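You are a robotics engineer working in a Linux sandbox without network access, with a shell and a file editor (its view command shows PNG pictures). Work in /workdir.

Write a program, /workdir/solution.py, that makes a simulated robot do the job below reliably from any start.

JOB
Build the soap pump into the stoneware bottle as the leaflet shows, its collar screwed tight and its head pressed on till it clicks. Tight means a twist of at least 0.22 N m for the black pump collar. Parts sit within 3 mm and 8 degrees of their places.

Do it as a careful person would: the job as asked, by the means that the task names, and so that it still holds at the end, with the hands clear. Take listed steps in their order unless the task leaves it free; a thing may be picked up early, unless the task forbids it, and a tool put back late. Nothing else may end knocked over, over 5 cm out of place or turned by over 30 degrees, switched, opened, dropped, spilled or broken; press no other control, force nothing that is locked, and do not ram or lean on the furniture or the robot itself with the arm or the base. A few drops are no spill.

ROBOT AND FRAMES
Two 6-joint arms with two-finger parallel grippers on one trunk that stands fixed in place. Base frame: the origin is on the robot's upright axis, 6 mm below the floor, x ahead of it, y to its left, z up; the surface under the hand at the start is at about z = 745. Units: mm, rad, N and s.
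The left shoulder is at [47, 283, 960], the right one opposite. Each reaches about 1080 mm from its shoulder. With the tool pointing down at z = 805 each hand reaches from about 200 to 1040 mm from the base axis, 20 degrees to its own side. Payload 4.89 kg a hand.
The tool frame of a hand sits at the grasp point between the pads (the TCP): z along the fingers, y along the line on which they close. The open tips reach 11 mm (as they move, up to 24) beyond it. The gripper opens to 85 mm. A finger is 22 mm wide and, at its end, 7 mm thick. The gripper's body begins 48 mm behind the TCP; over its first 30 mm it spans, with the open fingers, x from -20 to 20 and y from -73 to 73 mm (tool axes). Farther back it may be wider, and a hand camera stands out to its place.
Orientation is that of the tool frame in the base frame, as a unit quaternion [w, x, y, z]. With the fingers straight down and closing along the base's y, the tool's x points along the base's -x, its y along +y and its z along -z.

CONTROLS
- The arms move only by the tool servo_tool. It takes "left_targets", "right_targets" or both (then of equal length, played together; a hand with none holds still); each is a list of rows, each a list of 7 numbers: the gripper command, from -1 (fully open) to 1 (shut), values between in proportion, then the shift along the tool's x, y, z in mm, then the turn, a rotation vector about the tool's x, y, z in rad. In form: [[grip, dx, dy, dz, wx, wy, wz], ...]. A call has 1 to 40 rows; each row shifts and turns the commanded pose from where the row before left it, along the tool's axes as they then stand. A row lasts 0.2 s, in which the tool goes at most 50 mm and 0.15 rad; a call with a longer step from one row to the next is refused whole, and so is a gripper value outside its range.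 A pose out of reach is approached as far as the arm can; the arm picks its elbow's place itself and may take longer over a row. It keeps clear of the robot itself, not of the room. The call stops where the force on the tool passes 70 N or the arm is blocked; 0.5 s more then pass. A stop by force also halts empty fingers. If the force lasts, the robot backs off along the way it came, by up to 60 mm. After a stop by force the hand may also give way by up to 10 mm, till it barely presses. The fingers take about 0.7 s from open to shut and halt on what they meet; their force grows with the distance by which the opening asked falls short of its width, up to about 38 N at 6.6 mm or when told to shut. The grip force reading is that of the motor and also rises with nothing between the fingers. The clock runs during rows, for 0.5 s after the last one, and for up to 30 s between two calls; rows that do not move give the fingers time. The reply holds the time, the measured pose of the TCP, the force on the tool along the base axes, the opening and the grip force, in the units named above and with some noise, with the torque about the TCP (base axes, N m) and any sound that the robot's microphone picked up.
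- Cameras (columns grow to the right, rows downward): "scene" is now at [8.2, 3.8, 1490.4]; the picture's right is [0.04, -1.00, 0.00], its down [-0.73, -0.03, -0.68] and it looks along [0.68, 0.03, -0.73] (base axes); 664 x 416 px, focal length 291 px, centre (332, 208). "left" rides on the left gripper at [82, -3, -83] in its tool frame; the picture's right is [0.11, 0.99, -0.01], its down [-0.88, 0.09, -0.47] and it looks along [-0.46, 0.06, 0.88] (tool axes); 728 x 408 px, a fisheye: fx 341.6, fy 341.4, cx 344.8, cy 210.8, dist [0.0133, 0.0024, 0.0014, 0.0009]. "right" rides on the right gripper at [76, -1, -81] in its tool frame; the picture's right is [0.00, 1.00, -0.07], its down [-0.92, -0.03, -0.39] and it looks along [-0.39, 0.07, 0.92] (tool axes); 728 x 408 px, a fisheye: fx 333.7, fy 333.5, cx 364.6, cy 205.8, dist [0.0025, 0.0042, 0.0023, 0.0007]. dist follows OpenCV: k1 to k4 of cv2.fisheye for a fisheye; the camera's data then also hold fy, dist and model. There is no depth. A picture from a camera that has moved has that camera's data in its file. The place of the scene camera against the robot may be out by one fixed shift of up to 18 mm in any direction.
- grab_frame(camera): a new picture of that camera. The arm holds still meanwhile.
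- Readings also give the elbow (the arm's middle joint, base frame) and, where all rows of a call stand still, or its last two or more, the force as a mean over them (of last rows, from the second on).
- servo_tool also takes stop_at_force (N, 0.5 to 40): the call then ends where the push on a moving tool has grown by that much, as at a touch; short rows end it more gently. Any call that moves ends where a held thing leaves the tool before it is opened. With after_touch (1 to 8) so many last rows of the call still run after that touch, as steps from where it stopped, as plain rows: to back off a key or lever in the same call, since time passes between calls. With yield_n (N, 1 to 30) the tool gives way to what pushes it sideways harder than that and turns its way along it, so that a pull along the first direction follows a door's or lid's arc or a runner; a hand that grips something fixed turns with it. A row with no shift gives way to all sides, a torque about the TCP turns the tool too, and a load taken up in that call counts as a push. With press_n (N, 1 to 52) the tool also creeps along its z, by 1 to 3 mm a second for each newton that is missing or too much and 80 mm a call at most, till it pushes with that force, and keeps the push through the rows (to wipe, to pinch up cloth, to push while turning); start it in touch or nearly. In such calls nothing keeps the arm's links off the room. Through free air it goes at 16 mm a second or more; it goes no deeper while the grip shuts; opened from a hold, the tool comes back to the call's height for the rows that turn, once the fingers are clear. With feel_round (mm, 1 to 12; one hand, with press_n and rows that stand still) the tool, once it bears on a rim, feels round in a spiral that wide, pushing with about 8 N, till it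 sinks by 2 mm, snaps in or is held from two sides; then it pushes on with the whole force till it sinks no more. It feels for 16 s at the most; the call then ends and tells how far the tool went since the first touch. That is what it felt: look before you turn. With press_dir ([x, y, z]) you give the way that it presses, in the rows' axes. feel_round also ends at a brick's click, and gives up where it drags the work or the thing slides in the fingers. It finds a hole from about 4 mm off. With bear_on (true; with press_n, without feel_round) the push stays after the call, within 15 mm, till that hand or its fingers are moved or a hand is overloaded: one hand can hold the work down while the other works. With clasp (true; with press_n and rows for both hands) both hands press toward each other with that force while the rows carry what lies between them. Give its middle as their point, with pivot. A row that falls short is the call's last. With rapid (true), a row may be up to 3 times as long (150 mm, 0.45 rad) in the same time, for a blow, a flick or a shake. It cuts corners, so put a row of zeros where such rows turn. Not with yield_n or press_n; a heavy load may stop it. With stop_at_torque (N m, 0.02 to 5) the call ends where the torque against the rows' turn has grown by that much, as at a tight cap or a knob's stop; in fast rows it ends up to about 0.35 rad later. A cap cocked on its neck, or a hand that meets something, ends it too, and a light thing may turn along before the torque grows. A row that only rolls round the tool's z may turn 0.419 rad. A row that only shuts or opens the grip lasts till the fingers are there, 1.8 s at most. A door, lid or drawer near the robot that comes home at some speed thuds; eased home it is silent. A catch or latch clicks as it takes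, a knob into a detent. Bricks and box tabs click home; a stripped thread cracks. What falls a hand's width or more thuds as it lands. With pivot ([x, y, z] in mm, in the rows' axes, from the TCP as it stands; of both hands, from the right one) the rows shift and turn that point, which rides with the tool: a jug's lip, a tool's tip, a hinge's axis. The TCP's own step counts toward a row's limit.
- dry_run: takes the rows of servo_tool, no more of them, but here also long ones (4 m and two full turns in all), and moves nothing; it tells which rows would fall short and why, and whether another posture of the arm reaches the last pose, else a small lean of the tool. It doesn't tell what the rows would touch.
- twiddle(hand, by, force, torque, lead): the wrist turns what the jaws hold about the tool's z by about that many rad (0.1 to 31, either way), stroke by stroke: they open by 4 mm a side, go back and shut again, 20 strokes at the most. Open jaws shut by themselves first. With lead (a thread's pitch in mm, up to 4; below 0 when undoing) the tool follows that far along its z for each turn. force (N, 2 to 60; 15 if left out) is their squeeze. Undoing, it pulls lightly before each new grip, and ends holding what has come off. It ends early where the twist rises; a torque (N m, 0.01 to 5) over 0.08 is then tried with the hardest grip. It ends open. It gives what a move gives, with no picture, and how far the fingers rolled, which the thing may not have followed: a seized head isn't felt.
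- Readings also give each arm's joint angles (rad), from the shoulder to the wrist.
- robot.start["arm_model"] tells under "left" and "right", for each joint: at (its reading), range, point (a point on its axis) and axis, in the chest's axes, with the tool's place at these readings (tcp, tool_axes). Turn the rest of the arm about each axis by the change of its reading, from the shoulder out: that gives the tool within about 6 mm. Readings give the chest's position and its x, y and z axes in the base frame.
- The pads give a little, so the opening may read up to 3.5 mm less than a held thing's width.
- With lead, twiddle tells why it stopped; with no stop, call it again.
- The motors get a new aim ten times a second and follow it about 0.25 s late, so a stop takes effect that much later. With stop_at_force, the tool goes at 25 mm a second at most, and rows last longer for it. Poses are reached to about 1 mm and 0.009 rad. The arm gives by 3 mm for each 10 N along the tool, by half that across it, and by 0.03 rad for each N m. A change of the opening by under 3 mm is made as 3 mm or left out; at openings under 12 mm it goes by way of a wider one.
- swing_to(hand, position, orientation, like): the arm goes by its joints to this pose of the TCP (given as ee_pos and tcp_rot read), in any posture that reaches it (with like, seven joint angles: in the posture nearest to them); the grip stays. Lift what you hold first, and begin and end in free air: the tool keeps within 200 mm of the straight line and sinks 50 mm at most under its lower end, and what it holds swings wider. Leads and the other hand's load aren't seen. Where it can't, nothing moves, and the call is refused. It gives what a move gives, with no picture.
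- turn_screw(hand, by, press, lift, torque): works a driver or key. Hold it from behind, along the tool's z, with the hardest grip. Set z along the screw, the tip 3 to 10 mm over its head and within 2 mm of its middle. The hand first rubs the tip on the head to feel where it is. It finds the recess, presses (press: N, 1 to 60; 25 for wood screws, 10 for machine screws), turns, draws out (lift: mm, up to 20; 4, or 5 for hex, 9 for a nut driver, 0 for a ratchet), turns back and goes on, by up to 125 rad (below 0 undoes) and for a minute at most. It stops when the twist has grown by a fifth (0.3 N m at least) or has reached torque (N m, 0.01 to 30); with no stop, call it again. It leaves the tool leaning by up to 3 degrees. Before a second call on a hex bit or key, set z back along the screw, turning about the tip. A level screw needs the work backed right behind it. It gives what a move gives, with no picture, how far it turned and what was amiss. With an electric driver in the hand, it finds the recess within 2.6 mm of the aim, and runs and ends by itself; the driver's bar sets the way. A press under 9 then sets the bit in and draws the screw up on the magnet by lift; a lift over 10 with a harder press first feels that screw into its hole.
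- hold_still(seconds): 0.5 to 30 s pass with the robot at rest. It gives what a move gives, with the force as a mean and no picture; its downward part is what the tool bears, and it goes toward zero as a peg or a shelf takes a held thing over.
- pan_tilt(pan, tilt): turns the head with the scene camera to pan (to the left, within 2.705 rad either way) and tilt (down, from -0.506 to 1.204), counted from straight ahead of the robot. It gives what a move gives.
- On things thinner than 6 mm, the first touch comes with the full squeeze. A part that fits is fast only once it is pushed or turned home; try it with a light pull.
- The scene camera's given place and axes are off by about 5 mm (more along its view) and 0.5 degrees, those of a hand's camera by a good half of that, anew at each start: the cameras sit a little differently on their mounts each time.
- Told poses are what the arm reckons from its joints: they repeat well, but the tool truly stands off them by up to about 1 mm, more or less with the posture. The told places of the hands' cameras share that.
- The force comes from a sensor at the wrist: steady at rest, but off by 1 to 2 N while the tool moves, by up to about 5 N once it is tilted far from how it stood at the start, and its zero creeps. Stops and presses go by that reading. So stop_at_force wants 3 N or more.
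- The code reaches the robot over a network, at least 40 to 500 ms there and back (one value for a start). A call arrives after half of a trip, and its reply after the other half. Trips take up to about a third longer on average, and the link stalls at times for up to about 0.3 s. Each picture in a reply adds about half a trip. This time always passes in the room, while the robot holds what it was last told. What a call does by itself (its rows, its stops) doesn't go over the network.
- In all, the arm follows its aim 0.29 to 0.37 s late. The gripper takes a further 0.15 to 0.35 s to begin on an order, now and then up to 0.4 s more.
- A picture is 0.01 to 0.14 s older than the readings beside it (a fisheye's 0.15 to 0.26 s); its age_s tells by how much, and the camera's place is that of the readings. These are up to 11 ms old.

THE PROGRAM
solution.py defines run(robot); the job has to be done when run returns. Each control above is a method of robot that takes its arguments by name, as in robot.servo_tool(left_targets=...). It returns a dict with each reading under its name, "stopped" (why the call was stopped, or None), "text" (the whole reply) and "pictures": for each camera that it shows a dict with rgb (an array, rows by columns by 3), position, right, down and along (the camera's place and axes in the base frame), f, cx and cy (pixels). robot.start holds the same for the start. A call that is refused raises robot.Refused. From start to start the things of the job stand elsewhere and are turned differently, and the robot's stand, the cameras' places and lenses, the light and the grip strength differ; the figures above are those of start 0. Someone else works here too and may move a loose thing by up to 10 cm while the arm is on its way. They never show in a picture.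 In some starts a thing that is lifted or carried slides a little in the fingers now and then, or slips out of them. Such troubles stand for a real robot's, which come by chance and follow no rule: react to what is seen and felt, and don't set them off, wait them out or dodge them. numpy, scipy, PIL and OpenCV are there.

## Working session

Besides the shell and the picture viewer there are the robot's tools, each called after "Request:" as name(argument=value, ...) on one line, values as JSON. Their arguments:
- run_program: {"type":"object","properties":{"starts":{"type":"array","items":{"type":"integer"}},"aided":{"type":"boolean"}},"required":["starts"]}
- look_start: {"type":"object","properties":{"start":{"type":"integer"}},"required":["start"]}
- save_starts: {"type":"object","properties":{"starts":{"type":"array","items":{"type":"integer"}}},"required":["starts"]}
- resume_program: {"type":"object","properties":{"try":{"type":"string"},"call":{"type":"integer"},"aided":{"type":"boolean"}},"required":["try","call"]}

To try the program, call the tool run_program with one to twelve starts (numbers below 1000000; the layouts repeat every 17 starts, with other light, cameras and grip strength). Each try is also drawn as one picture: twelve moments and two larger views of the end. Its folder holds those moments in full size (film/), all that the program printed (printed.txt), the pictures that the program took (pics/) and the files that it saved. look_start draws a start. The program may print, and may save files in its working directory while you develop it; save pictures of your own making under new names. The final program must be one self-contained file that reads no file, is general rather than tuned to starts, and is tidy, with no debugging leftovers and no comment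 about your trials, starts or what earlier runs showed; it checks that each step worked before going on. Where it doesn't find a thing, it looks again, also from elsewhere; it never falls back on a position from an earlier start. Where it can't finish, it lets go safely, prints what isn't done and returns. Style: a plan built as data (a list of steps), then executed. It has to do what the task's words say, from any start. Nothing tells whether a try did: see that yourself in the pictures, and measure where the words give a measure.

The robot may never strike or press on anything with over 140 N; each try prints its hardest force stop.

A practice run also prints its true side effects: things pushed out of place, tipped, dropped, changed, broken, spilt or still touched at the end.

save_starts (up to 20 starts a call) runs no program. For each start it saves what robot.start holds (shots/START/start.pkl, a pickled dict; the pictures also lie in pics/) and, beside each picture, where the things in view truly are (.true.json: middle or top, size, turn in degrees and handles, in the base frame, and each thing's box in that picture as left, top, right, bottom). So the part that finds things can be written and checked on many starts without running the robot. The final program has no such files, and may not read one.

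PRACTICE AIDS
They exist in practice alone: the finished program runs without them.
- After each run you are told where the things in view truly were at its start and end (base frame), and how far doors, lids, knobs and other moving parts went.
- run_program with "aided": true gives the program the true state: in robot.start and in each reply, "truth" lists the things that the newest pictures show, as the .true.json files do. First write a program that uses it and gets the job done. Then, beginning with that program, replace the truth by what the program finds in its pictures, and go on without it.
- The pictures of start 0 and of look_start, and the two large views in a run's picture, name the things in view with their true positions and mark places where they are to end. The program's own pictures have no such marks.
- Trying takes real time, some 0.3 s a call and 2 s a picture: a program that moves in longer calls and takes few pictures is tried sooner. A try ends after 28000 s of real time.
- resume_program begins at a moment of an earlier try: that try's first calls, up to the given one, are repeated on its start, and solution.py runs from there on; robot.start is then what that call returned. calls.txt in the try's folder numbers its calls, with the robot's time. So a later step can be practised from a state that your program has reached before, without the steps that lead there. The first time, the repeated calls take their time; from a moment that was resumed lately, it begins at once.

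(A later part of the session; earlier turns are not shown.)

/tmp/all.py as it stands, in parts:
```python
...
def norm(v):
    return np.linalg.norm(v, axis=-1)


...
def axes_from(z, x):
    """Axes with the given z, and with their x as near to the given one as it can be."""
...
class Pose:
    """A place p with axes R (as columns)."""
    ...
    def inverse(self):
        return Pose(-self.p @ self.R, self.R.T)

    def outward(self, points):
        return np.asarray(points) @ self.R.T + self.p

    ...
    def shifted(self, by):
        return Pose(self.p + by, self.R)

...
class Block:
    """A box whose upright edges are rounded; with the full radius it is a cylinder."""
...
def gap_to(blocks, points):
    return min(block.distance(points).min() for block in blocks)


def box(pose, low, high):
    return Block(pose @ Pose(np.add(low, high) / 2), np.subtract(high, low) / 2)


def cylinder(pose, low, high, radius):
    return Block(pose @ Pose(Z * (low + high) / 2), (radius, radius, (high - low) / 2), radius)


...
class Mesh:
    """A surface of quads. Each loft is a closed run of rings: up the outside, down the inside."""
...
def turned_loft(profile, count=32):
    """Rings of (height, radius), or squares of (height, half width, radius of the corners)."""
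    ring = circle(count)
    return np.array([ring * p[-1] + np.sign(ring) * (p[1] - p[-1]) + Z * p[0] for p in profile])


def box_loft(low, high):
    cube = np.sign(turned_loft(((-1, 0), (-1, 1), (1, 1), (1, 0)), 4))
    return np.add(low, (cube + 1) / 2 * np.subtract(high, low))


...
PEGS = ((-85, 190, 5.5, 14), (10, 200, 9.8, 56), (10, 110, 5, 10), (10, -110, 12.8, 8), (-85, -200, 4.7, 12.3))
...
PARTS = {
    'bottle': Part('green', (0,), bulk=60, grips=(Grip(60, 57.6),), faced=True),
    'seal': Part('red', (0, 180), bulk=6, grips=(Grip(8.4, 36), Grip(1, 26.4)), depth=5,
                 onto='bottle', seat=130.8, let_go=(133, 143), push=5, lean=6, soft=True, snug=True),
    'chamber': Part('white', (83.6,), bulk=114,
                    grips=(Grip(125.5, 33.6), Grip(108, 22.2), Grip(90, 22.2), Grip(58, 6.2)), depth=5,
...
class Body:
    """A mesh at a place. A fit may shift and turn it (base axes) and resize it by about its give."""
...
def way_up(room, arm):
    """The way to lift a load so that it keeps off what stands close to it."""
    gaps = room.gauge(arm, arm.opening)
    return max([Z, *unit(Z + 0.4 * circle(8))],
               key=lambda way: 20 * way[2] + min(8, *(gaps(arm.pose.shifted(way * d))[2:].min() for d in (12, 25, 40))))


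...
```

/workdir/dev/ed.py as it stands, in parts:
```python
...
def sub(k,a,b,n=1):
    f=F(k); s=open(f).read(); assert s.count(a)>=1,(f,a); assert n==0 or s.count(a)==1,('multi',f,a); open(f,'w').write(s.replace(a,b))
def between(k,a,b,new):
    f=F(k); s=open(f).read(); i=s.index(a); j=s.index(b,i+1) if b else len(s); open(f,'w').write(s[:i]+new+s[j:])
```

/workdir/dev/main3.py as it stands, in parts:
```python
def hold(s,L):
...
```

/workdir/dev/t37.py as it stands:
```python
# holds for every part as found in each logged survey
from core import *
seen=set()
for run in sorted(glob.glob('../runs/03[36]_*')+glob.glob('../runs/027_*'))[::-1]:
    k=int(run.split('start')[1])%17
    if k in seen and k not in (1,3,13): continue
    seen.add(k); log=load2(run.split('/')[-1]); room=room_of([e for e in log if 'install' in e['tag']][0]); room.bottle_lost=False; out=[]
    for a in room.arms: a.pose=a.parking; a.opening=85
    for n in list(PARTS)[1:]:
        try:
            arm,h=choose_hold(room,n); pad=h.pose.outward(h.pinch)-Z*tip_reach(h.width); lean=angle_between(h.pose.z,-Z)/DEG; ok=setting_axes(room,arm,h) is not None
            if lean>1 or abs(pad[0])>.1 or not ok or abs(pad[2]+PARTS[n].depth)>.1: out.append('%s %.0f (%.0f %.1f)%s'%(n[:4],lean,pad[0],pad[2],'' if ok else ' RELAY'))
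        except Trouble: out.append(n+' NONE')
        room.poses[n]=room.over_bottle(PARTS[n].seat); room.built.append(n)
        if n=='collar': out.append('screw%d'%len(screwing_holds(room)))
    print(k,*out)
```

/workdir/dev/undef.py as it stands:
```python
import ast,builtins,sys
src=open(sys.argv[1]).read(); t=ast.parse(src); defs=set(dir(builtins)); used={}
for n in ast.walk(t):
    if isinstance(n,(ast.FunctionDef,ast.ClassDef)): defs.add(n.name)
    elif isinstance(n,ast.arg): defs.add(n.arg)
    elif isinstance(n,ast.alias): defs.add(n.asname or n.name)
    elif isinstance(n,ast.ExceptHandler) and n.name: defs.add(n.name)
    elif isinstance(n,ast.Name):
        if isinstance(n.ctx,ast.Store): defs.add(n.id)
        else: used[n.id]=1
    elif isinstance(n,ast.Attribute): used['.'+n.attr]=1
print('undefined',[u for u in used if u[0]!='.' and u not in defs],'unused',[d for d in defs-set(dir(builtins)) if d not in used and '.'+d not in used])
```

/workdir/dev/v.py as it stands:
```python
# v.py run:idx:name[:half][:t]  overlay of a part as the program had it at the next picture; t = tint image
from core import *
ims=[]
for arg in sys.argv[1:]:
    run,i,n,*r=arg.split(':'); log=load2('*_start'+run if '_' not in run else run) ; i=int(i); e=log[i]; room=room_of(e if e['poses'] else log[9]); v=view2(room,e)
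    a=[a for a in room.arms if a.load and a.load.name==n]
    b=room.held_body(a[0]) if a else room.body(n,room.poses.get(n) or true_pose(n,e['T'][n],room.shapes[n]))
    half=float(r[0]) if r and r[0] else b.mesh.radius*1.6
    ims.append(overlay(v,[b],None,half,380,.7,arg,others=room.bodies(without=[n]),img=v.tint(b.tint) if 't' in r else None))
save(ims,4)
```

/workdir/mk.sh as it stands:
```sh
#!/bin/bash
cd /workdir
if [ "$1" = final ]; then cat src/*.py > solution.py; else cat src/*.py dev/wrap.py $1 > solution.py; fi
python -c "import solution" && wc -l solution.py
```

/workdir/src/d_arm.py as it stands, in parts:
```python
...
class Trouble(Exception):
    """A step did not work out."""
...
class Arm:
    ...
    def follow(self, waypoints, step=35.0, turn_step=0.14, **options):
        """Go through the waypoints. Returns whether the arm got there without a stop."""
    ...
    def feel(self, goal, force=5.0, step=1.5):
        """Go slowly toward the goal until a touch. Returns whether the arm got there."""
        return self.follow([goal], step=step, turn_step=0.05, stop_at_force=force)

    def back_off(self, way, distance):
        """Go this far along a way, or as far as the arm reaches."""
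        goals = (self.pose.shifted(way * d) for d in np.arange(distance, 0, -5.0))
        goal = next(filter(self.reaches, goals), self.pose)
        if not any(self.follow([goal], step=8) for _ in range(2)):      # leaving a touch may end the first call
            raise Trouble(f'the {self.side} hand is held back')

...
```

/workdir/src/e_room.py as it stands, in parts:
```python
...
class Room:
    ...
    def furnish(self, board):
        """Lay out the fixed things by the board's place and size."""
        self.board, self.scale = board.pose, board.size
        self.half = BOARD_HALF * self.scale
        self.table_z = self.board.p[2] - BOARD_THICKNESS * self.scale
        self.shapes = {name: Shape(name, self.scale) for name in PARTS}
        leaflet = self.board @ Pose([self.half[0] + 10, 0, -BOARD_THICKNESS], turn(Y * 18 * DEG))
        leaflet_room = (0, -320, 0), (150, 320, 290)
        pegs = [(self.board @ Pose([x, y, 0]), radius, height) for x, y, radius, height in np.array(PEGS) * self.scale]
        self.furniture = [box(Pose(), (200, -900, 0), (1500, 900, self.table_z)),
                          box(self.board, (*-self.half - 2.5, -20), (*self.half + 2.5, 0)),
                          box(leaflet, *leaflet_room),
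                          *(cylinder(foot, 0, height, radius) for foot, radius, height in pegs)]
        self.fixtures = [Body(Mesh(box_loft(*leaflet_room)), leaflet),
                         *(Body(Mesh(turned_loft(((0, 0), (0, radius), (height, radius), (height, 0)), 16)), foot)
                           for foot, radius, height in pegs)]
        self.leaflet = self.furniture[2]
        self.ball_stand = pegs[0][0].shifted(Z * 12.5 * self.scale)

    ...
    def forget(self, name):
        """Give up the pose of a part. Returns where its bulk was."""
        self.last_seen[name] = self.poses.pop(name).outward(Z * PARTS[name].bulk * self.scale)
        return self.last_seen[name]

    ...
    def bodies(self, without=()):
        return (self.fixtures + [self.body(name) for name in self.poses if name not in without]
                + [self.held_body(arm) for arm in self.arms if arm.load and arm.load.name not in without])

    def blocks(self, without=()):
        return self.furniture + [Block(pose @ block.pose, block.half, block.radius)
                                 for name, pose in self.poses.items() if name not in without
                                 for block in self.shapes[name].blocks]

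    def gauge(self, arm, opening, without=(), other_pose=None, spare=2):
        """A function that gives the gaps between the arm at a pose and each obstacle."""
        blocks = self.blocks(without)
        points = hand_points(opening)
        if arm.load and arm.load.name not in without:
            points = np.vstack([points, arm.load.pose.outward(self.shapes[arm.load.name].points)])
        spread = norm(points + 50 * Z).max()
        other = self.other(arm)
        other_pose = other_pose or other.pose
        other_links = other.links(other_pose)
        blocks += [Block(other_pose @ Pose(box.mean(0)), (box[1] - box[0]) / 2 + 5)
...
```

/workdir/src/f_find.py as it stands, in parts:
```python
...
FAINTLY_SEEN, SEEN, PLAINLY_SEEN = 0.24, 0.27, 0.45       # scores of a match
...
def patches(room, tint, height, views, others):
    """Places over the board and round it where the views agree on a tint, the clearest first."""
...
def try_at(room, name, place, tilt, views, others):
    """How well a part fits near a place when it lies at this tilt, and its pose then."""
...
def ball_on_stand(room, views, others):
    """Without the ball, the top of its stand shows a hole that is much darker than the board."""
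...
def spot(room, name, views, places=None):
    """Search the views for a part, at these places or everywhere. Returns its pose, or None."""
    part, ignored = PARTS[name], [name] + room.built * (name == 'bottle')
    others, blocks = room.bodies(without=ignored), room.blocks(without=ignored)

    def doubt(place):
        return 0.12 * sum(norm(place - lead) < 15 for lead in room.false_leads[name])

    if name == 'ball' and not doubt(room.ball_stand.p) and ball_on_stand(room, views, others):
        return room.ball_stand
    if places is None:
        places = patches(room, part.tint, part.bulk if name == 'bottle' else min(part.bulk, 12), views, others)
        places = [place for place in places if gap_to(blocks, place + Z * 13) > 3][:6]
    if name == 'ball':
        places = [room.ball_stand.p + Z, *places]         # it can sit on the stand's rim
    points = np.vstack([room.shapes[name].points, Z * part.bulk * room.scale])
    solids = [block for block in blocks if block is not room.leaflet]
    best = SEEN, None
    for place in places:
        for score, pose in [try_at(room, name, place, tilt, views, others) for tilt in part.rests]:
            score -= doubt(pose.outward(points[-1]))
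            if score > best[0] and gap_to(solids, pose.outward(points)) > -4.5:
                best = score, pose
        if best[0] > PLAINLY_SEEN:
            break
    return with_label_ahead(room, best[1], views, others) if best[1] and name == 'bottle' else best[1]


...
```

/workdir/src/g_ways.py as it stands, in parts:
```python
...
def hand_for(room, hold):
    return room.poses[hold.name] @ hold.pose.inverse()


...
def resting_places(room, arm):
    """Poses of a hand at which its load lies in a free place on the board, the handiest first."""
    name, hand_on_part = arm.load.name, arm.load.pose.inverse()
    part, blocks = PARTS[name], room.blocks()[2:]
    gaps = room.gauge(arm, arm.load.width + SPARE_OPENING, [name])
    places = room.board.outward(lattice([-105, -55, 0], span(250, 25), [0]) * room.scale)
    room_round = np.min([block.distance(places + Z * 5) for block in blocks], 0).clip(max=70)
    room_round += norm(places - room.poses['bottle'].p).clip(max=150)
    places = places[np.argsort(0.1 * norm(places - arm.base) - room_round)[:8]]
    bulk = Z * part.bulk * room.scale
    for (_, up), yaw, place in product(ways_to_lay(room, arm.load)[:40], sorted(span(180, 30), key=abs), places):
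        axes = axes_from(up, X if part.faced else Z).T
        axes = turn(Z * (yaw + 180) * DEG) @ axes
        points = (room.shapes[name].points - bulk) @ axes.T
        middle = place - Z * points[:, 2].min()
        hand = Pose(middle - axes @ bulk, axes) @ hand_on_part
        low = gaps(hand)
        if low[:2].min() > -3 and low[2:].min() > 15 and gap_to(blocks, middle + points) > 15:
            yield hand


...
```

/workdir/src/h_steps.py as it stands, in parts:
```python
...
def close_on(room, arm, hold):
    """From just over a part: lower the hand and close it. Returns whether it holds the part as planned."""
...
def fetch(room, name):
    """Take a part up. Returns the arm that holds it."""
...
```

```bash
cd /workdir && cat src/h_steps.py
```

```text
# ---------------------------------------------------------------- looking

# Rounds of places to look at, in the board's frame (y toward the arm's side), each with a bearing.
BOARD_ROUND = ((-90, 190, 180), (40, 190, 140), (-40, 20, 150))
WIDER_ROUNDS = (((60, 60, 110), (-220, 60, 140), (-120, 280, 150), (50, 240, 180)),
                BOARD_ROUND,
                ((-300, 150, 170), (-200, 400, 170), (0, 430, 150), (0, 100, 90), (-130, 100, 110)))


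def view_of(room, picture, camera):
    return View(picture, camera, [hand_body(arm.pose, arm.opening) for arm in room.arms])


def look(room, arm):
    arm.rest()
    view = view_of(room, room.robot.grab_frame(camera=arm.side)['pictures'][arm.side], arm.camera)
    view.balance(room.board.outward(lattice(span(120, 15), span(280, 15), [0])))
    return view


def tour(room, stations, distances=(320, 360, 400), elevations=(65, 55, 75, 45)):
    """Views by both hands. For an arm, stations gives the places to look at, each with a bearing."""
    views = []
    for arm in sorted(room.arms, key=lambda arm: -norm(arm.pose.p - arm.parking.p)):
        arm.set_jaws(FULL_OPENING)
        for target, bearing in stations(arm):
            poses = viewpoints(arm, target, distances, elevations, (bearing, 180), 15)
            if room.travel_to_any(arm, (pose for pose in poses if pose.p[2] > room.safe_height())):
                views.append(look(room, arm))
        room.park(arm)
    return views


def tour_board(room, spots):
    return tour(room, lambda arm: [(room.board.outward([x, y * arm.sign, 0]), bearing) for x, y, bearing in spots])


def tour_round(room, place, **manner):
    return tour(room, lambda arm: [(room.ground(place), bearing) for bearing in (165, 115)], **manner)


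def note_parts(room, names, views, places=None):
    """Note where the views show these parts. Returns the ones that they don't show."""
    missing = []
    for name in names:
        pose = spot(room, name, views, places)
        if pose is None:
            missing.append(name)
        elif name == 'bottle':
            move_bottle(room, pose)
            room.bottle_lost = False
        else:
            room.poses[name] = pose
    return missing


def search(room, names):
    """Look for parts from ever more places."""
    for spots in WIDER_ROUNDS:
        if names:
            names = note_parts(room, names, tour_board(room, spots))
    if names:
        raise Trouble('not found: the ' + ', the '.join(names))


def find_again(room, name):
    """Search for a part that has gone from its place, and look closely at whatever seems to be it."""
    for spots in (None, *WIDER_ROUNDS):
        views = tour_board(room, spots) if spots else tour_round(room, room.last_seen[name])
        for _ in range(2):
            pose = spot(room, name, views)
            if pose is None:
                break
            lead = pose.outward(Z * PARTS[name].bulk * room.scale)
            close = tour_round(room, lead, distances=(230, 270, 320), elevations=(50, 65))
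            if not note_parts(room, [name], close, [room.ground(lead)]):
                return
            room.false_leads[name].append(lead)
    raise Trouble(f'the {name} is not found')


def calibrate_arm(arm, views):
    bare = [view.unblocked() for view in views if view.camera is arm.camera]
    sightings = [(view, pad) for view in bare for pad in pad_bodies(view.carrier, FULL_OPENING)]
    if calibrate(arm.camera, sightings) < 0.3:
        raise Trouble(f'the {arm.side} camera does not show its fingers')


def survey(room):
    """Find the board, the bottle and the parts that lie ready."""
    names = [name for name in sorted(PARTS, key=lambda name: -PARTS[name].width)
             if name not in room.built and (name in room.poses or name not in room.last_seen)]
    for name in room.poses.keys() - {'bottle', *room.built}:
        room.forget(name)
    room.bottle_lost = True
    for arm in room.arms:
        arm.set_jaws(FULL_OPENING)
    pictures = {side: room.robot.grab_frame(camera=side)['pictures'][side] for side in ('scene', 'left', 'right')}
    views = [view_of(room, pictures[arm.side], arm.camera) for arm in room.arms]
    for arm in room.arms:
        calibrate_arm(arm, views)
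    overall = views + [view_of(room, pictures['scene'], Camera(Pose(), pictures['scene']))]
    board = spot_board(overall, TABLE_Z + BOARD_THICKNESS)
    fit(product(overall, [board]), spreads=(6, 4, 3, 2, 1.3, 0.9))
    room.furnish(board)
    close = tour_board(room, BOARD_ROUND)
    for arm in room.arms:
        calibrate_arm(arm, views + close)
    if fit(product(close, [board]), spreads=(14, 9, 6, 4, 3, 2, 1.3, 0.9)) < 0.5:
        raise Trouble('the board is not found')
    room.furnish(board)
    search(room, [name for name in note_parts(room, names, close) if name not in room.last_seen])


def watch(room, observer, height, worker_poses=()):
    """Bring a hand's camera beside the bottle, out of the way of the other hand at these poses."""
    observer.set_jaws(FULL_OPENING)
    gauges = [room.gauge(observer, FULL_OPENING, other_pose=pose) for pose in worker_poses]
    poses = viewpoints(observer, room.over_bottle(height).p, (190, 215, 245, 290), (18, 28), (100, 85, 115, 130, 150), 34)
    if not room.travel_to_any(observer, (pose for pose in poses if all(gaps(pose).min() > 12 for gaps in gauges))):
        raise Trouble('there is no free place from which to watch the bottle')


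def look_at_bottle(room, *arms, covers=()):
    """Views of the bottle by these hands, and its pose as the first of them finds it."""
    views = [look(room, arm) for arm in arms]
    if not track_bottle(room, views, covers):
        room.bottle_lost = True
        raise Trouble('the bottle is not where it was')
    return views


def look_into_chamber(room, arm):
    arm.set_jaws(60)
    room.park(room.other(arm))
    poses = viewpoints(arm, room.top('chamber'), (150, 180), (90,), (115, 140, 90, 60, 30, 180), 8)
    if not room.travel_to_any(arm, poses):
        raise Trouble('there is no free place from which to look into the chamber')
    return look_at_bottle(room, arm)[0]


def inspect(room, arm, name):
    """Look whether a part sits in or on the bottle, and note it as built if it does."""
    part = PARTS[name]
    if part.sunk:
        pose = spot_in_chamber(room, name, look_into_chamber(room, arm))
    else:
        covers = [room.body(name, room.over_bottle(part.seat + rise)) for rise in (0, 8) if name not in room.built]
        pose = spot_on_bottle(room, name, look_at_bottle(room, arm, room.other(arm), covers=covers))
    if pose:
        room.poses[name] = pose
        room.built += [name] * (name not in room.built)
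    return bool(pose)


# ---------------------------------------------------------------- handling

# Where a part is tried in turn if it doesn't go in: off its line along the pads, and across them.
TRIAL_OFFSETS = ((0, 0), (0, 0), (1.2, 0), (-1.2, 0), (0, 1.2), (0, -1.2), (2.4, 0), (-2.4, 0),
                 (1.4, 1.4), (-1.4, 1.4), (-1.4, -1.4), (1.4, -1.4))


def open_and_lift(arm):
    width, arm.load = arm.load.width, None
    arm.set_jaws(max(width, arm.opening) + SPARE_OPENING)
    arm.back_off(Z, HOVER)


def reach_for(room, name):
    """Bring an open hand over a part. Returns the arm, and the hold that it is set for."""
    arm, hold = choose_hold(room, name)
    room.park(room.other(arm))
    arm.set_jaws(hold.width + SPARE_OPENING)
    room.travel(arm, hand_for(room, hold).shifted(Z * HOVER))
    return arm, hold


def sound_ground(room, arm):
    """Touch the top below with the open fingers. Returns how much higher than thought it is."""
    start = arm.pose
    fingers = start.outward(hand_points(arm.opening))
    gap = (fingers - room.ground(fingers))[:, 2].min()
    arm.feel(start.shifted(-Z * (gap + 6)), force=4)
    return arm.pose.p[2] - start.p[2] + gap


def close_on(room, arm, hold):
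    """From just over a part: lower the hand and close it. Returns whether it holds the part as planned."""
    if not arm.feel(hand_for(room, hold).shifted(Z * 8), step=4):
        return False
    if room.shapes[hold.name].height < 12 and angle_between(arm.pose.z, -Z) < 8 * DEG:
        error = sound_ground(room, arm)
        if abs(error) > 4.5:
            return False
        room.poses[hold.name] = room.poses[hold.name].shifted(Z * error)
    hand = hand_for(room, hold)
    if not arm.feel(hand) and arm.pose.p[2] > hand.p[2] + 2:
        return False
    arm.set_jaws(0)
    return (6 if PARTS[hold.name].soft else hold.width - 3) < arm.opening < hold.width + 3


def take(room, arm, hold):
    if not close_on(room, arm, hold):
        place = room.forget(hold.name)
        if arm.opening < 3:
            room.false_leads[hold.name].append(place)
        raise Trouble(f'the fingers did not get hold of the {hold.name}')
    pose = arm.pose.inverse() @ room.poses.pop(hold.name)
    if not PARTS[hold.name].faced:
        pose = Pose(pose.p, axes_from(pose.z, np.cross(Y, pose.z)))     # its y lies along the squeeze
    arm.load = replace(hold, pose=pose.shifted(-Y * pose.outward(hold.pinch)[1]))
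    arm.back_off(way_up(room, arm), 40)


def fetch(room, name):
    """Take a part up. Returns the arm that holds it."""
    for _ in range(5):
        if name not in room.poses:
            find_again(room, name)
        arm, hold = reach_for(room, name)
        hand = hand_for(room, hold)
        if not track(room, name, look(room, arm)):
            room.forget(name)
        elif norm(hand_for(room, hold).p - hand.p) < 4:
            take(room, arm, hold)
            return arm
    raise Trouble(f'the {name} does not stay in its place')


def put_down(room, arm):
    """Lay what a hand holds on the board."""
    room.park(room.other(arm))
    for hand in resting_places(room, arm):
        if room.travel_to_any(arm, [hand.shifted(Z * 25)]):
            arm.feel(hand.shifted(-Z * 6), force=4)
            open_and_lift(arm)
            return
    raise Trouble(f'there is no free place for the {arm.load.name}')


def fetch_freely(room, name):
    """Take a part up; if there is no room for that, first move its nearest neighbour aside."""
    def distance(other):
        return norm(room.body(other).middle - room.body(name).middle)

    try:
        return fetch(room, name)
    except NoRoom:
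        neighbour = min(room.poses.keys() - {name, 'bottle', 'ball', *room.built}, key=distance, default=None)
        if neighbour is None or distance(neighbour) > 80:
            raise
    put_down(room, fetch(room, neighbour))
    find_again(room, neighbour)
    return fetch(room, name)


def upright_at(room, arm, foot):
    """The hand's pose at which its load stands upright on this point, the right way round."""
    part = arm.pose @ arm.load.pose
    axes = room.poses['bottle'].R if PARTS[arm.load.name].faced else turn_onto(part.z, Z) @ part.R
    return Pose(foot, axes) @ arm.load.pose.inverse()


def line_up(room, arm, entry):
    """By both cameras, bring the load upright over its opening, with this height on it just short of that."""
    onto = PARTS[arm.load.name].onto
    for _ in range(5):
        views = look_at_bottle(room, arm, room.other(arm))
        if not PARTS[arm.load.name].shiny and track_load(room, arm, views) < 0.15:
            raise Trouble(f'the {arm.load.name} does not sit in the fingers as it should')
        goal = upright_at(room, arm, room.top(onto) + Z * (5 - entry * room.scale))
        if norm(goal.p - arm.pose.p) < 2 and norm(turn_vector(goal.R.T @ arm.pose.R)) < 1.5 * DEG:
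            return
        if not arm.reaches(goal):
            raise Trouble(f'the {arm.load.name} sits askew in the fingers')
        if not arm.feel(goal, step=2.5):
            raise Trouble(f'the {arm.load.name} touched something short of its opening')


def lower_in(room, arm, offset):
    """Lower the lined-up load till it can be let go. Returns whether it got that far."""
    part = PARTS[arm.load.name]
    mouth = room.top(part.onto) - Z * part.entries[-1] * room.scale + offset
    end = room.over_bottle(part.let_go[0]).p
    gentle = min(part.push, 8)
    for foot, force, step in ((mouth + Z * 1.5, gentle, 1), (mouth - Z * 3, gentle, 1), (end, part.push, 1.5)):
        if not arm.feel(upright_at(room, arm, foot), force, step):
            break
    return room.height_of(arm.pose @ arm.load.pose) < part.let_go[1]


def set_in(room, arm, axes):
    """Carry the load to the bottle, turned so, and lower it in."""
    name, hold = arm.load.name, arm.load.pose.inverse()
    part = PARTS[name]
    top = room.top(part.onto)
    room.travel(arm, Pose(top + Z * 16, axes) @ hold)
    watch(room, room.other(arm), room.height_of(Pose(top)) + 15, [Pose(room.over_bottle(part.let_go[0]).p, axes) @ hold])
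    for entry in part.entries[:-1]:
        line_up(room, arm, entry)
    for along, across in TRIAL_OFFSETS:
        line_up(room, arm, part.entries[-1])
        lined_up = arm.pose
        if lower_in(room, arm, along * unit(np.cross(arm.pose.y, Z)) + across * arm.pose.y):
            return
        arm.follow([arm.pose.shifted(Z * (lined_up.p - arm.pose.p))], step=3)
    raise Trouble(f'the {name} does not go in')


def install(room, name):
    """Take a part, if need be lay it down the right way up and take it anew, and set it into its place."""
    if name not in room.poses and room.is_over_bottle(room.last_seen[name]) and check_bottle_for(room, name):
        return
    for _ in range(5):
        arm = fetch_freely(room, name)
        axes = setting_axes(room, arm, arm.load, spare_roll=0.1)
        if axes is None:
            put_down(room, arm)
            continue
        arm.clicked = False
        set_in(room, arm, axes)
        open_and_lift(arm)
        if inspect(room, arm, name):
            return
        raise Trouble(f'the {name} is not on the bottle')
    raise Trouble(f'the {name} does not come to lie so that it can be set in')


def hover(room, opening):
    """Bring the nearer hand over what is built, and the other beside it to watch. Returns the first."""
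    top = room.over_bottle(max(room.height_of(Pose(room.top(name))) for name in ['bottle', *room.built])).p
    for arm in sorted(room.arms, key=lambda arm: norm(arm.pose.p - top)):
        hand = Pose(top + Z * tip_reach(0), axes_from(-Z, heading(arm.sign * 115 * DEG)))
        if arm.reaches(hand.shifted(Z * HOVER)):
            if room.route(arm, hand.shifted(Z * HOVER)) is None:
                room.park(room.other(arm))
            room.travel(arm, hand.shifted(Z * HOVER))
            arm.set_jaws(opening)
            watch(room, room.other(arm), room.height_of(Pose(top)), [hand.shifted(-Z * 15)])
            return arm
    raise Trouble('no hand reaches over the bottle')


def check_bottle_for(room, name):
    return inspect(room, hover(room, 60), name)


def press_home(room, name, opening, forces):
    """Press on a part's top with the finger tips, unless it is home already."""
    if room.is_home(name, slack=1.5):
        return
    arm = hover(room, opening)
    top = room.over_bottle(room.height_of(Pose(room.top(name)))).p
    hand = Pose(top + Z * tip_reach(opening), arm.pose.R)
    arm.clicked = False
    arm.feel(hand.shifted(Z * 4), step=4)
    arm.feel(hand.shifted(-Z * 15), forces[0] - 8)
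    for force in forces:
        arm.servo(np.zeros((8, 6)), press_n=force)
        if arm.clicked:
            break
    arm.back_off(Z, HOVER)
    arm.set_jaws(60)
    if not inspect(room, arm, name) or not (arm.clicked or room.is_home(name)):
        raise Trouble(f'the {name} is not home')


def turn_nozzle(room):
    """Turn the head till its nozzle stands over the label, unless it does already."""
    def angle_to_go():
        return wrap(azimuth(room.poses['bottle'].x) - azimuth(room.poses['head'].x))

    if abs(angle_to_go()) < 4 * DEG:
        return
    arm, hold = reach_for(room, 'head')
    watch(room, room.other(arm), PARTS['head'].seat, [hand_for(room, hold)])
    if not inspect(room, arm, 'head') or not close_on(room, arm, hold):
        raise Trouble('the fingers did not get hold of the head')
    arm.follow([spun(arm.pose, room.poses['head'].p, turn(Z * angle_to_go()))], turn_step=0.03, stop_at_torque=0.3)
    arm.set_jaws(hold.width + SPARE_OPENING)
    arm.back_off(Z, HOVER)
    if not inspect(room, arm, 'head') or abs(angle_to_go()) > 4 * DEG:
        raise Trouble('the nozzle is not over the label')


TIGHT = 0.4       # N m


def steady_bottle(room):
    """Take the bottle by its body. Returns the arm that holds it."""
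    for arm in room.arms:
        room.park(arm)
    for holder, hold in screwing_holds(room):
        holder.set_jaws(FULL_OPENING)
        if room.travel_to_any(holder, [room.poses['bottle'] @ hold @ Pose(-Z * 70)]):
            look_at_bottle(room, holder)
            for back in (25, 0):
                if not holder.feel(room.poses['bottle'] @ hold @ Pose(-Z * back), step=4):
                    raise Trouble('the fingers touched something beside the bottle')
            holder.set_jaws(PARTS['bottle'].width * room.scale + 5)
            holder.set_jaws(0)
            if abs(holder.opening - PARTS['bottle'].width * room.scale) > 3:
                raise Trouble('the fingers did not close on the bottle')
            return holder
    raise Trouble('no hand can steady the bottle')


def screw_stroke(arm, idle_twist):
    """Turn the gripped collar as far as the wrist goes. Returns whether it has come tight."""
    twist, firm = 0, 0
    while arm.roll(arm.pose) < 2.4:
        angle = 0.25 if twist < 0.15 else 0.04
        if not arm.servo([[0, 0, 0, 0, 0, angle], [0] * 6, [0] * 6], press_n=6):
            raise Trouble('the hand was stopped while it turned the collar')
        twist = arm.torque[2] - idle_twist
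        firm += twist > 0.3
        if twist > 0.6 or firm >= 3 and twist > TIGHT:
            return True
    return False


def screw_collar(room):
    """One hand steadies the bottle while the other turns the collar down, stroke by stroke."""
    part = PARTS['collar']
    width = part.width * room.scale
    over_foot = part.grips[0].height * room.scale - part.depth + tip_reach(width)
    level, lowest = (pose.p[2] + over_foot for pose in (room.poses['collar'], room.over_bottle(part.seat)))
    holder = steady_bottle(room)
    arm = room.other(holder)

    def on_axis(z, roll=-2.6):
        return arm.rolled(np.array([*room.poses['bottle'].p[:2], z]), -Z, roll)

    arm.set_jaws(width + SPARE_OPENING)
    room.travel(arm, on_axis(level + 60))
    for _ in range(8):
        fit_bottle(room, [look(room, arm), look(room, holder)])
        if not arm.feel(on_axis(level), step=4):
            raise Trouble('the fingers touched something over the collar')
        idle_twist = arm.torque[2]
        arm.set_jaws(0)
        if abs(arm.opening - width) > 3:
            raise Trouble('the fingers did not close on the collar')
        tight = screw_stroke(arm, idle_twist)
        level = max(lowest, arm.pose.p[2])
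        arm.set_jaws(width + SPARE_OPENING)
        if tight:
            break
        arm.follow([on_axis(level + 15, arm.roll(arm.pose)), on_axis(level + 15)])
    arm.back_off(Z, 65)
    holder.set_jaws(FULL_OPENING)
    holder.back_off(-holder.pose.z, 70)
    if not (check_bottle_for(room, 'collar') and room.is_home('collar') and tight):
        raise Trouble('the collar has not come tight on its seat')


def clear_hands(room):
    """Lay down or let go of whatever is held, and take both hands well away."""
    for arm in sorted(room.arms, key=lambda arm: -arm.pose.p[2]):
        if arm.load:
            arm.back_off(Z, 30 + room.shapes[arm.load.name].height)
            put_down(room, arm)
        elif norm(arm.pose.p - arm.parking.p) > 10:
            arm.set_jaws(max(arm.asked_opening, arm.opening + SPARE_OPENING * (arm.asked_opening == 0)))
            arm.back_off(-arm.pose.z, 60)
    for arm in sorted(room.arms, key=lambda arm: -arm.pose.p[2]):
        room.park(arm)
```

```bash
cd /workdir && cat dev/wrap.py dev/ed.py dev/p.sh dev/s.sh dev/t38.py; ls; ls dev; ls runs | tail -30
```

```text
# ================= dev wrapper
import pickle, time as _time, traceback, functools
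np.set_printoptions(precision=1, suppress=True, linewidth=200)
class D: pass
D.log=[]; D.T={}; D.lines=[]; D.stack=[]; D.room=None; D.calls=0; D.t0=_time.time(); D.t=0
def dsay(*a): D.lines.append('%4d %4.0f %4.0f '%(D.calls,D.t,_time.time()-D.t0)+'  '*len(D.stack)+' '.join(str(x) for x in a))
def dfmt(v):
    if isinstance(v,(float,np.floating)): return '%.2f'%v
    if isinstance(v,Arm): return v.side
    if isinstance(v,Pose): return 'P%s tilt %.1f az %.0f'%(v.p,min(angle_between(v.z,Z),angle_between(v.z,-Z))/DEG,azimuth(v.x)/DEG)
    if isinstance(v,(tuple,list)): return '('+' '.join(dfmt(x) for x in v[:9])+')' if len(v)<10 else '[%d]'%len(v)
    if isinstance(v,(Room,View,Body)) or np.ndim(v)==2: return ''
    if isinstance(v,Hold): return '%s w%.0f lean %.0f pad %s'%(v.name,v.width,angle_between(v.pose.z,-Z)/DEG,v.pose.outward(v.pinch)-Z*tip_reach(v.width))
    return str(v)
class Spy:
    def __init__(s,r): s._r=r; s.start=r.start; s.Refused=r.Refused
    def __getattr__(s,k):
        f=getattr(s._r,k)
        def g(**kw):
            r=f(**kw); D.calls+=1; D.t=r.get('t',D.t)
            for t in r.get('truth',[]) if k=='grab_frame' else []: D.T[t['name'].split()[-1]]=t
            if r.get('stopped'): dsay('STOP',re.sub('the force on the tool changed.*','force',r['stopped'][15:]).split(';')[0][:90],[(a.side,a.pose.p) for a in D.room.arms if a.load] if 'left the' in r['stopped'] else '')
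            for l in r['text'].split('\n'):
                if 'heard' in l: dsay('SOUND',l)
            if k=='grab_frame':
                m=D.room; pic=dict(r['pictures'][kw['camera']]); pic['rgb']=cv2.imencode('.png',np.asarray(pic['rgb']))[1]
                D.log.append(dict(tag='/'.join(D.stack),side=kw['camera'],pic=pic,truth=r.get('truth',[]),call=D.calls,
                    hands={b.side:(b.pose.p,b.pose.R,b.opening) for b in m.arms},
                    cams={b.side:[(c.p,c.R) for c in (b.camera.told_mount,b.camera.mount)] for b in m.arms},
                    loads={b.side:(b.load.name,b.load.pose.p,b.load.pose.R) for b in m.arms if b.load},
                    poses={n:(p.p,p.R) for n,p in m.poses.items()},built=list(m.built),
                    board=(m.board.p,m.board.R,m.scale) if hasattr(m,'board') else None))
            return r
        return g
def derr(n,pose=None):
    m=D.room; pose=pose or m.poses.get(n)
    if pose is None: return ''
    s=''
    if 'bottle' in m.poses and n!='bottle' and norm((pose.p-m.poses['bottle'].p)[:2])<25:
        s='rel %s h %.1f tilt %.1f '%((pose.p-m.poses['bottle'].p)[:2],m.height_of(pose),angle_between(pose.z,Z)/DEG)
        if n=='head': s+='yaw %.1f '%(wrap(azimuth(pose.x)-azimuth(m.poses['bottle'].x))/DEG)
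    if n in D.T:
        t=D.T[n]; s+='| err %s tilt %.0f/%d'%(m.body(n,pose).middle-t['centre'],angle_between(pose.z,Z)/DEG,t['tilt'])
        if PARTS[n].faced: s+=' yaw %.1f'%(wrap(azimuth(pose.x)-(t['yaw']-90)*DEG)/DEG)
    return s
def dheld(a): return derr(a.load.name,a.pose@a.load.pose) if a.load else ''
EXTRA=dict(spot=lambda a,r:derr(a[1],r) if r else '', track=lambda a,r:derr(a[1]), track_bottle=lambda a,r:'%s %.1f '%(D.room.poses['bottle'].p,azimuth(D.room.poses['bottle'].x)/DEG)+derr('bottle'),
    track_load=lambda a,r:'inhand %s '%a[1].load.pose.p+dheld(a[1]), spot_on_bottle=lambda a,r:derr(a[1],r) if r else '', lower_in=lambda a,r:dheld(a[1]).split('|')[0]+str(a[1].force),
    take=lambda a,r:'opening %.1f'%a[1].opening, screw_stroke=lambda a,r:'%s %s %.2f roll %.1f'%(a[0].pose.p,a[0].force,a[0].torque[2],a[0].roll(a[0].pose)))
def dwrap(name,nest):
    f=globals()[name]
    @functools.wraps(f)
    def g(*a,**k):
        head=name+' '+' '.join(x for x in (dfmt(x) for x in [*a,*k.values()] if not (isinstance(x,list) and x and isinstance(x[0],(View,Body)))) if x)
        if nest: dsay(head); D.stack.append(' '.join(head.split()[:2]) if nest>1 else name)
        try: r=f(*a,**k)
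        finally:
            if nest: D.stack.pop()
        if not nest or name in EXTRA: dsay(head,'#%d'%(len(D.log)-1),'->',dfmt(r),'m%.2f'%D.m,EXTRA[name](a,r) if name in EXTRA else '')
        return r
    globals()[name]=g
D.m=0
_match=match
def match(*a,**k):
    r=_match(*a,**k); D.m=r.max(); return r
for n in 'survey turn_nozzle install press_home screw_collar clear_hands'.split(): dwrap(n,2)
for n in 'search find_again fetch take set_in inspect put_down steady_bottle lower_in'.split(): dwrap(n,1)
for n in 'spot try_at track track_bottle track_load spot_on_bottle light_in_bore screw_stroke calibrate'.split(): dwrap(n,0)
PLAN=[(t,globals()[a.__name__],d) for t,a,d in PLAN]
_init=Room.__init__
def _i(s,r): D.room=s; _init(s,r)
Room.__init__=_i
_print=print
def print(*a): (D.__dict__.get("n",0)<3 or "one" in a[0][:9] or "built" in a[0]) and _print(" ".join(a)[-90:] if "Not done" not in a[0] else a[0][:50]); D.n=D.__dict__.get("n",0)+1; dsay('PRINT',*a)
_run=run
def run(robot):
    t0=_time.time()
    try: _run(Spy(robot))
    except Exception: dsay(traceback.format_exc()); print("CRASH",traceback.format_exc()[-120:])
    finally:
        _print('calls',D.calls,'pics',len(D.log),'t %.0f real %.0f cpu %.0f'%(D.t,_time.time()-t0,_time.process_time()))
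        pickle.dump(D.log,open('log2.pkl','wb')); open('trace.txt','w').write('\n'.join(D.lines)+'\n')
import glob
def F(k): return glob.glob('/workdir/src/%s_*.py'%k)[0] if len(k)==1 else k
def sub(k,a,b,n=1):
    f=F(k); s=open(f).read(); assert s.count(a)>=1,(f,a); assert n==0 or s.count(a)==1,('multi',f,a); open(f,'w').write(s.replace(a,b))
def between(k,a,b,new):
    f=F(k); s=open(f).read(); i=s.index(a); j=s.index(b,i+1) if b else len(s); open(f,'w').write(s[:i]+new+s[j:])
#!/bin/bash
# p.sh RUN : troubles per start
for d in /workdir/runs/$1_*; do echo -n "${d##*start}: "; grep PRINT $d/trace.txt | sed 's/.*PRINT //; s/^[^:]*: //; s/dev drop /v/; s/from close by, what looked like/CLOSE/; s/ has slipped.*/ SLIP/; s/the fingers did not get hold of/NOHOLD/; s/the //g' | cut -c1-48 | uniq -c | sed 's/^ *1 //; s/^ *//' | tr '\n' '|'; echo; done
#!/bin/bash
# s.sh START from-pattern nlines [width] [exclude]
sed -n "/$2/,\$p" $(ls /workdir/runs/*_start$1/trace.txt | tail -1) | grep -v ' \(fetch\|set_in\|inspect\|clear_hands\) \|lower_in [a-z]* \[[^#]*$\|take [^#]*$\|calibrate' | grep -v "${5:-zzzz}" | sed 's/  */ /g; s/^ *[0-9]* [0-9]* [0-9]* //; s/PRINT [^:]*:/!!/; s/\[ /[/g; s/\. /.0 /g' | cut -c1-${4:-125} | head -$3
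from core import *
for run,n in (('036_start142','seal'),('033_start133','seal'),('033_start134','piston'),('033_start132','seal')):
    log=load2(run); room=room_of([e for e in log if 'install '+n in e['tag']][0]); room.bottle_lost=False
    for a in room.arms: a.pose=a.parking; a.opening=85
    print(run,room.board.inward(room.poses[n].p),room.half,room.poses[n].z,room.board.inward(room.poses['bottle'].p))
    W=sorted(ways_to_take(room,n,PARTS[n].grips[0]),key=lambda w:w[0])
    for c,a,h in W[:3]+[w for w in W if angle_between(w[2].pose.z,-Z)<.12][:2]: print('  %.0f'%c,a.side,'%.0f'%(angle_between(h.pose.z,-Z)/DEG),h.pose.outward(h.pinch)-Z*tip_reach(h.width),setting_axes(room,a,h) is not None)
dev
mk.sh
old
pics
runs
shots
solution.py
src
start0
ba.py
core.py
data.py
drop.py
ds.py
e1.py
e2.py
e3.py
e4.py
e5.py
e6.py
e7.py
ed.py
exp1.py
geo.py
lib0.py
m.png
m2.png
main1.py
main2.py
main3.py
main4.py
main5.py
main6.py
mock.py
mont.py
ov.py
p.sh
refine.py
s.sh
sc0.png
sc1.png
sc2.png
sheet.py
showlog.py
state.py
t1.py
t10.py
t11.py
t12.py
t13.py
t14.py
t15.py
t16.py
t17.py
t18.py
t19.py
t2.py
t20.py
t21.py
t22.py
t23.py
t24.py
t25.py
t26.py
t27.py
t28.py
t29.py
t3.py
t30.py
t31.py
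t32.py
t33.py
t34.py
t35.py
t36.py
t37.py
t38.py
t39.py
t4.py
t5.py
t6.py
t7.py
t8.py
t9.py
tr.sh
undef.py
v.py
wrap.py
x1.py
033_start135
034_start134
035_start134
036_start136
036_start137
036_start138
036_start139
036_start140
036_start141
036_start142
036_start143
036_start144
036_start145
036_start146
036_start149
037_start139
038_start139
039_start139
040_start139
041_start0
042_start136
042_start137
042_start139
042_start142
042_start149
042_start150
042_start151
042_start152
042_start153
042_start154
```

```bash
cd /workdir && cp -r src /tmp/src_before_043 && python - <<'EOF'
import sys; sys.path.insert(0,'dev')
from ed import *
between('e',"        pegs = [(self.board @ Pose([x, y, 0])","        self.ball_stand =",
'''        pegs = [(self.board @ Pose([x, y, 0]), radius, height) for x, y, radius, height in np.array(PEGS) * self.scale]
        table = box(Pose(), (200, -900, 0), (1500, 900, self.table_z))
        slab, slab_room = (box(self.board, (*-self.half - margin, -20), (*self.half + margin, 0)) for margin in (0, 5))
        posts = [cylinder(foot, 0, height, radius) for foot, radius, height in pegs]
        self.solids = [table, slab, *posts]                                         # no part can lie inside these
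        self.furniture = [table, slab_room, box(leaflet, *leaflet_room), *posts]    # the arms keep out of these
        self.fixtures = [Body(Mesh(box_loft(*leaflet_room)), leaflet),              # these block the view
                         *(Body(Mesh(turned_loft(((0, 0), (0, radius), (height, radius), (height, 0)), 16)), foot)
                           for foot, radius, height in pegs)]
''')
between('e',"    def blocks(self","    def gauge",
'''    def part_blocks(self, without=()):
        return [Block(pose @ block.pose, block.half, block.radius)
                for name, pose in self.poses.items() if name not in without for block in self.shapes[name].blocks]

''')
sub('e',"blocks = self.blocks(without)","blocks = self.furniture + self.part_blocks(without)")
sub('g',"room.blocks()[2:]","room.furniture[2:] + room.part_blocks()")
between('f',"    others, blocks = room.bodies(without=ignored)","    return with_label_ahead",
'''    others, solids = room.bodies(without=ignored), room.solids + room.part_blocks(without=ignored)
    stand = room.ball_stand.p

    def doubt(place):
        return 0.12 * sum(norm(place - lead) < 15 for lead in room.false_leads[name])

    stand_counts = name == 'ball' and (places is None or any(norm(place - stand) < 25 for place in places))
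    if stand_counts and not doubt(stand) and ball_on_stand(room, views, others):
        return room.ball_stand
    if places is None:
        places = patches(room, part.tint, part.bulk if name == 'bottle' else min(part.bulk, 12), views, others)
        places = [place for place in places if gap_to(solids + room.furniture[2:], place + Z * 13) > 3][:6]
    points = np.vstack([room.shapes[name].points, Z * part.bulk * room.scale])
    best = SEEN, None
    for place in [stand + Z] * stand_counts + places:         # the ball can sit on the stand's rim
        for score, pose in [try_at(room, name, place, tilt, views, others) for tilt in part.rests]:
            score -= doubt(pose.outward(points[-1]))
            if score > best[0] and gap_to(solids, pose.outward(points)) > -3:
                best = score, pose
        if best[0] > PLAINLY_SEEN:
            break
''')
sub('h','''    if not arm.feel(hand_for(room, hold).shifted(Z * 8), step=4):
        return False
''','''    arm.feel(hand_for(room, hold).shifted(Z * 8), step=4)
''')
between('h',"def take(room","def fetch(room",
'''def comes_up(arm, idle_force):
    """Lift what the fingers have closed on a little. If it is too heavy for a part, set it back."""
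    start = arm.pose
    arm.back_off(Z, 6)
    if arm.force[2] > idle_force[2] - 4:
        return True
    arm.follow([start], step=2)
    return False


def take(room, arm, hold):
    idle_force = arm.force
    closed = close_on(room, arm, hold)
    if not (closed and comes_up(arm, idle_force)):
        place = room.forget(hold.name)
        if closed or arm.opening < 3:
            room.false_leads[hold.name].append(place)
        raise Trouble(f'the fingers did not get hold of the {hold.name}')
    PLACEHOLDER


''')
EOF
grep -n "room.leaflet\|\.blocks(" src/*.py dev/core.py dev/mock.py dev/t37.py dev/t38.py dev/v.py dev/state.py
```

```text
(no output)
```

```bash
cd /workdir && python - <<'EOF'
import sys; sys.path.insert(0,'dev')
from ed import *
sub('h','''    closed = close_on(room, arm, hold)
    if not (closed and''','''    closed = close_on(room, arm, hold)
    hand = arm.pose
    if not (closed and''')
sub('h','''    PLACEHOLDER
''','''    pose = hand.inverse() @ room.poses.pop(hold.name)
    if not PARTS[hold.name].faced:
        pose = Pose(pose.p, axes_from(pose.z, np.cross(Y, pose.z)))     # its y lies along the squeeze
    arm.load = replace(hold, pose=pose.shifted(-Y * pose.outward(hold.pinch)[1]))
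    arm.back_off(way_up(room, arm), 35)
''')
EOF
cat src/*.py > /tmp/all.py; python dev/undef.py /tmp/all.py; ./mk.sh; cat dev/core.py | head -60; cat dev/t37.py; awk 'length>120 {print FILENAME": "FNR": "length}' src/*.py
```

```text
undefined [] unused ['_', '__matmul__', '__init__']
2031 solution.py
import os
os.environ['OMP_NUM_THREADS']='1'; os.environ['OPENBLAS_NUM_THREADS']='1'
import glob,pickle,sys,time,re
for f in sorted(glob.glob('/workdir/src/*.py')): exec(compile(open(f).read(),f,'exec'))
cv2.setNumThreads(1)
np.set_printoptions(precision=2,suppress=True,linewidth=200)
from geo import grid
def load(run):
    log=pickle.load(open(f'/workdir/runs/{run}/log.pkl','rb')); T={}
    for e in log:
        e['seen']=[t['name'].split()[-1] for t in e.get('truth',[])]
        for t in e.get('truth',[]): T[t['name'].split()[-1]]=t
        e['T']=dict(T)
    return log
def overlay(view,bodies,c=None,half=None,n=400,gamma=0.6,label='',others=(),img=None):
    c=bodies[0].middle if c is None else c; half=half or bodies[0].mesh.radius*1.25
    uv=view.project(c); k=n/(2*half/view.pixel_size(c))
    M=np.array([[-k,0,n/2+k*uv[0]],[0,-k,n/2+k*uv[1]]])
    src=view.rgb if img is None else np.dstack([img*255]*3)
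    im=cv2.warpAffine((255*(src.clip(0,255)/255.)**gamma).astype(np.uint8)[...,::-1].copy(),M,(n,n),flags=cv2.INTER_CUBIC)
    for b in bodies:
        t=Trace(view,b,[*bodies,*others],b.mesh.radius/view.pixel_size(b.middle)/max(1,7/k))
        for p,o in zip(t.pixels,t.outline):
            q=M@[*p,1]; cv2.circle(im,(int(round(q[0])),int(round(q[1]))),1,(0,255,0) if o else (255,0,255),-1)
    cv2.putText(im,label,(3,14),0,.45,(0,255,255)); return im
def save(ims,cols,name='m'): cv2.imwrite(f'/workdir/dev/{name}.png',grid(ims,cols))
TINT=dict(bottle='green',seal='red',chamber='white',ball='steel',spring='steel',piston='blue',collar='black',sleeve='yellow',head='black')
def true_pose(n,t,shape):
    c=np.array(t['centre'])
    if n=='chamber' and t['tilt']>45:
        a=heading((t['yaw']-90)*DEG)*np.cos(6.3*DEG)+Z*np.sin(6.3*DEG); R=axes_from(a,Z)
    else: R=turn(Z*(t['yaw']-90)*DEG)
    return Pose(c-R@shape.mesh.middle,R)
def true_board(log):
    b=[e['T']['board'] for e in log if 'board' in e['T']][0]; k=b['size'][0]/640
    return Body(board_mesh(),Pose([*b['centre'][:2],b['foot_top_z'][0]+BOARD_THICKNESS*k],turn(Z*(b['yaw']+90)*DEG)),(.4,.4,.6,0,0,.006,.001),size=k)
def Hd(e,side=None): return Pose(*e['hands'][side or e['side']][:2])
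def views_of(log,board,cams=None):
    cams={} if cams is None else cams
    for e in log:
        if e['side']=='scene': continue
        cam=cams.setdefault(e['side'],Camera(Hd(e),e['pic']))
        e['view']=View(e['pic'],cam,Hd(e),[hand_body(Hd(e,k),e['hands'][k][2]) for k in e['hands']])
        e['view'].balance(board.pose.outward(lattice(span(120,20),span(280,20),[0])))
    return cams
class Rb: pass
_start=pickle.load(open('/workdir/shots/5/start.pkl','rb'))
def load2(run):
    log=pickle.load(open(sorted(glob.glob(f'/workdir/runs/{run}/log2.pkl'))[-1],'rb')); T={}
    for e in log:
        e['seen']=[t['name'].split()[-1] for t in e['truth']]
        for t in e['truth']: T[t['name'].split()[-1]]=t
        e['T']=dict(T)
    return log
def pic_of(e): return dict(e['pic'],rgb=cv2.imdecode(e['pic']['rgb'],1))
def room_of(e):
    rb=Rb(); rb.start=_start; room=Room(rb); p,R,k=e['board']; room.furnish(Body(None,Pose(p,R),size=k))
    room.poses={n:Pose(*v) for n,v in e['poses'].items()}; room.built=list(e['built'])
    for a in room.arms:
        a.pose=Pose(*e['hands'][a.side][:2]); a.opening=e['hands'][a.side][2]
# holds for every part as found in each logged survey
from core import *
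seen=set()
for run in sorted(glob.glob('../runs/03[36]_*')+glob.glob('../runs/027_*'))[::-1]:
    k=int(run.split('start')[1])%17
    if k in seen and k not in (1,3,13): continue
    seen.add(k); log=load2(run.split('/')[-1]); room=room_of([e for e in log if 'install' in e['tag']][0]); room.bottle_lost=False; out=[]
    for a in room.arms: a.pose=a.parking; a.opening=85
    for n in list(PARTS)[1:]:
        try:
            arm,h=choose_hold(room,n); pad=h.pose.outward(h.pinch)-Z*tip_reach(h.width); lean=angle_between(h.pose.z,-Z)/DEG; ok=setting_axes(room,arm,h) is not None
            if lean>1 or abs(pad[0])>.1 or not ok or abs(pad[2]+PARTS[n].depth)>.1: out.append('%s %.0f (%.0f %.1f)%s'%(n[:4],lean,pad[0],pad[2],'' if ok else ' RELAY'))
        except Trouble: out.append(n+' NONE')
        room.poses[n]=room.over_bottle(PARTS[n].seat); room.built.append(n)
        if n=='collar': out.append('screw%d'%len(screwing_holds(room)))
    print(k,*out)
src/c_sight.py: 101: 129
src/c_sight.py: 210: 124
src/c_sight.py: 229: 127
src/e_room.py: 146: 121
src/e_room.py: 148: 124
src/h_steps.py: 119: 122
src/h_steps.py: 311: 121
```

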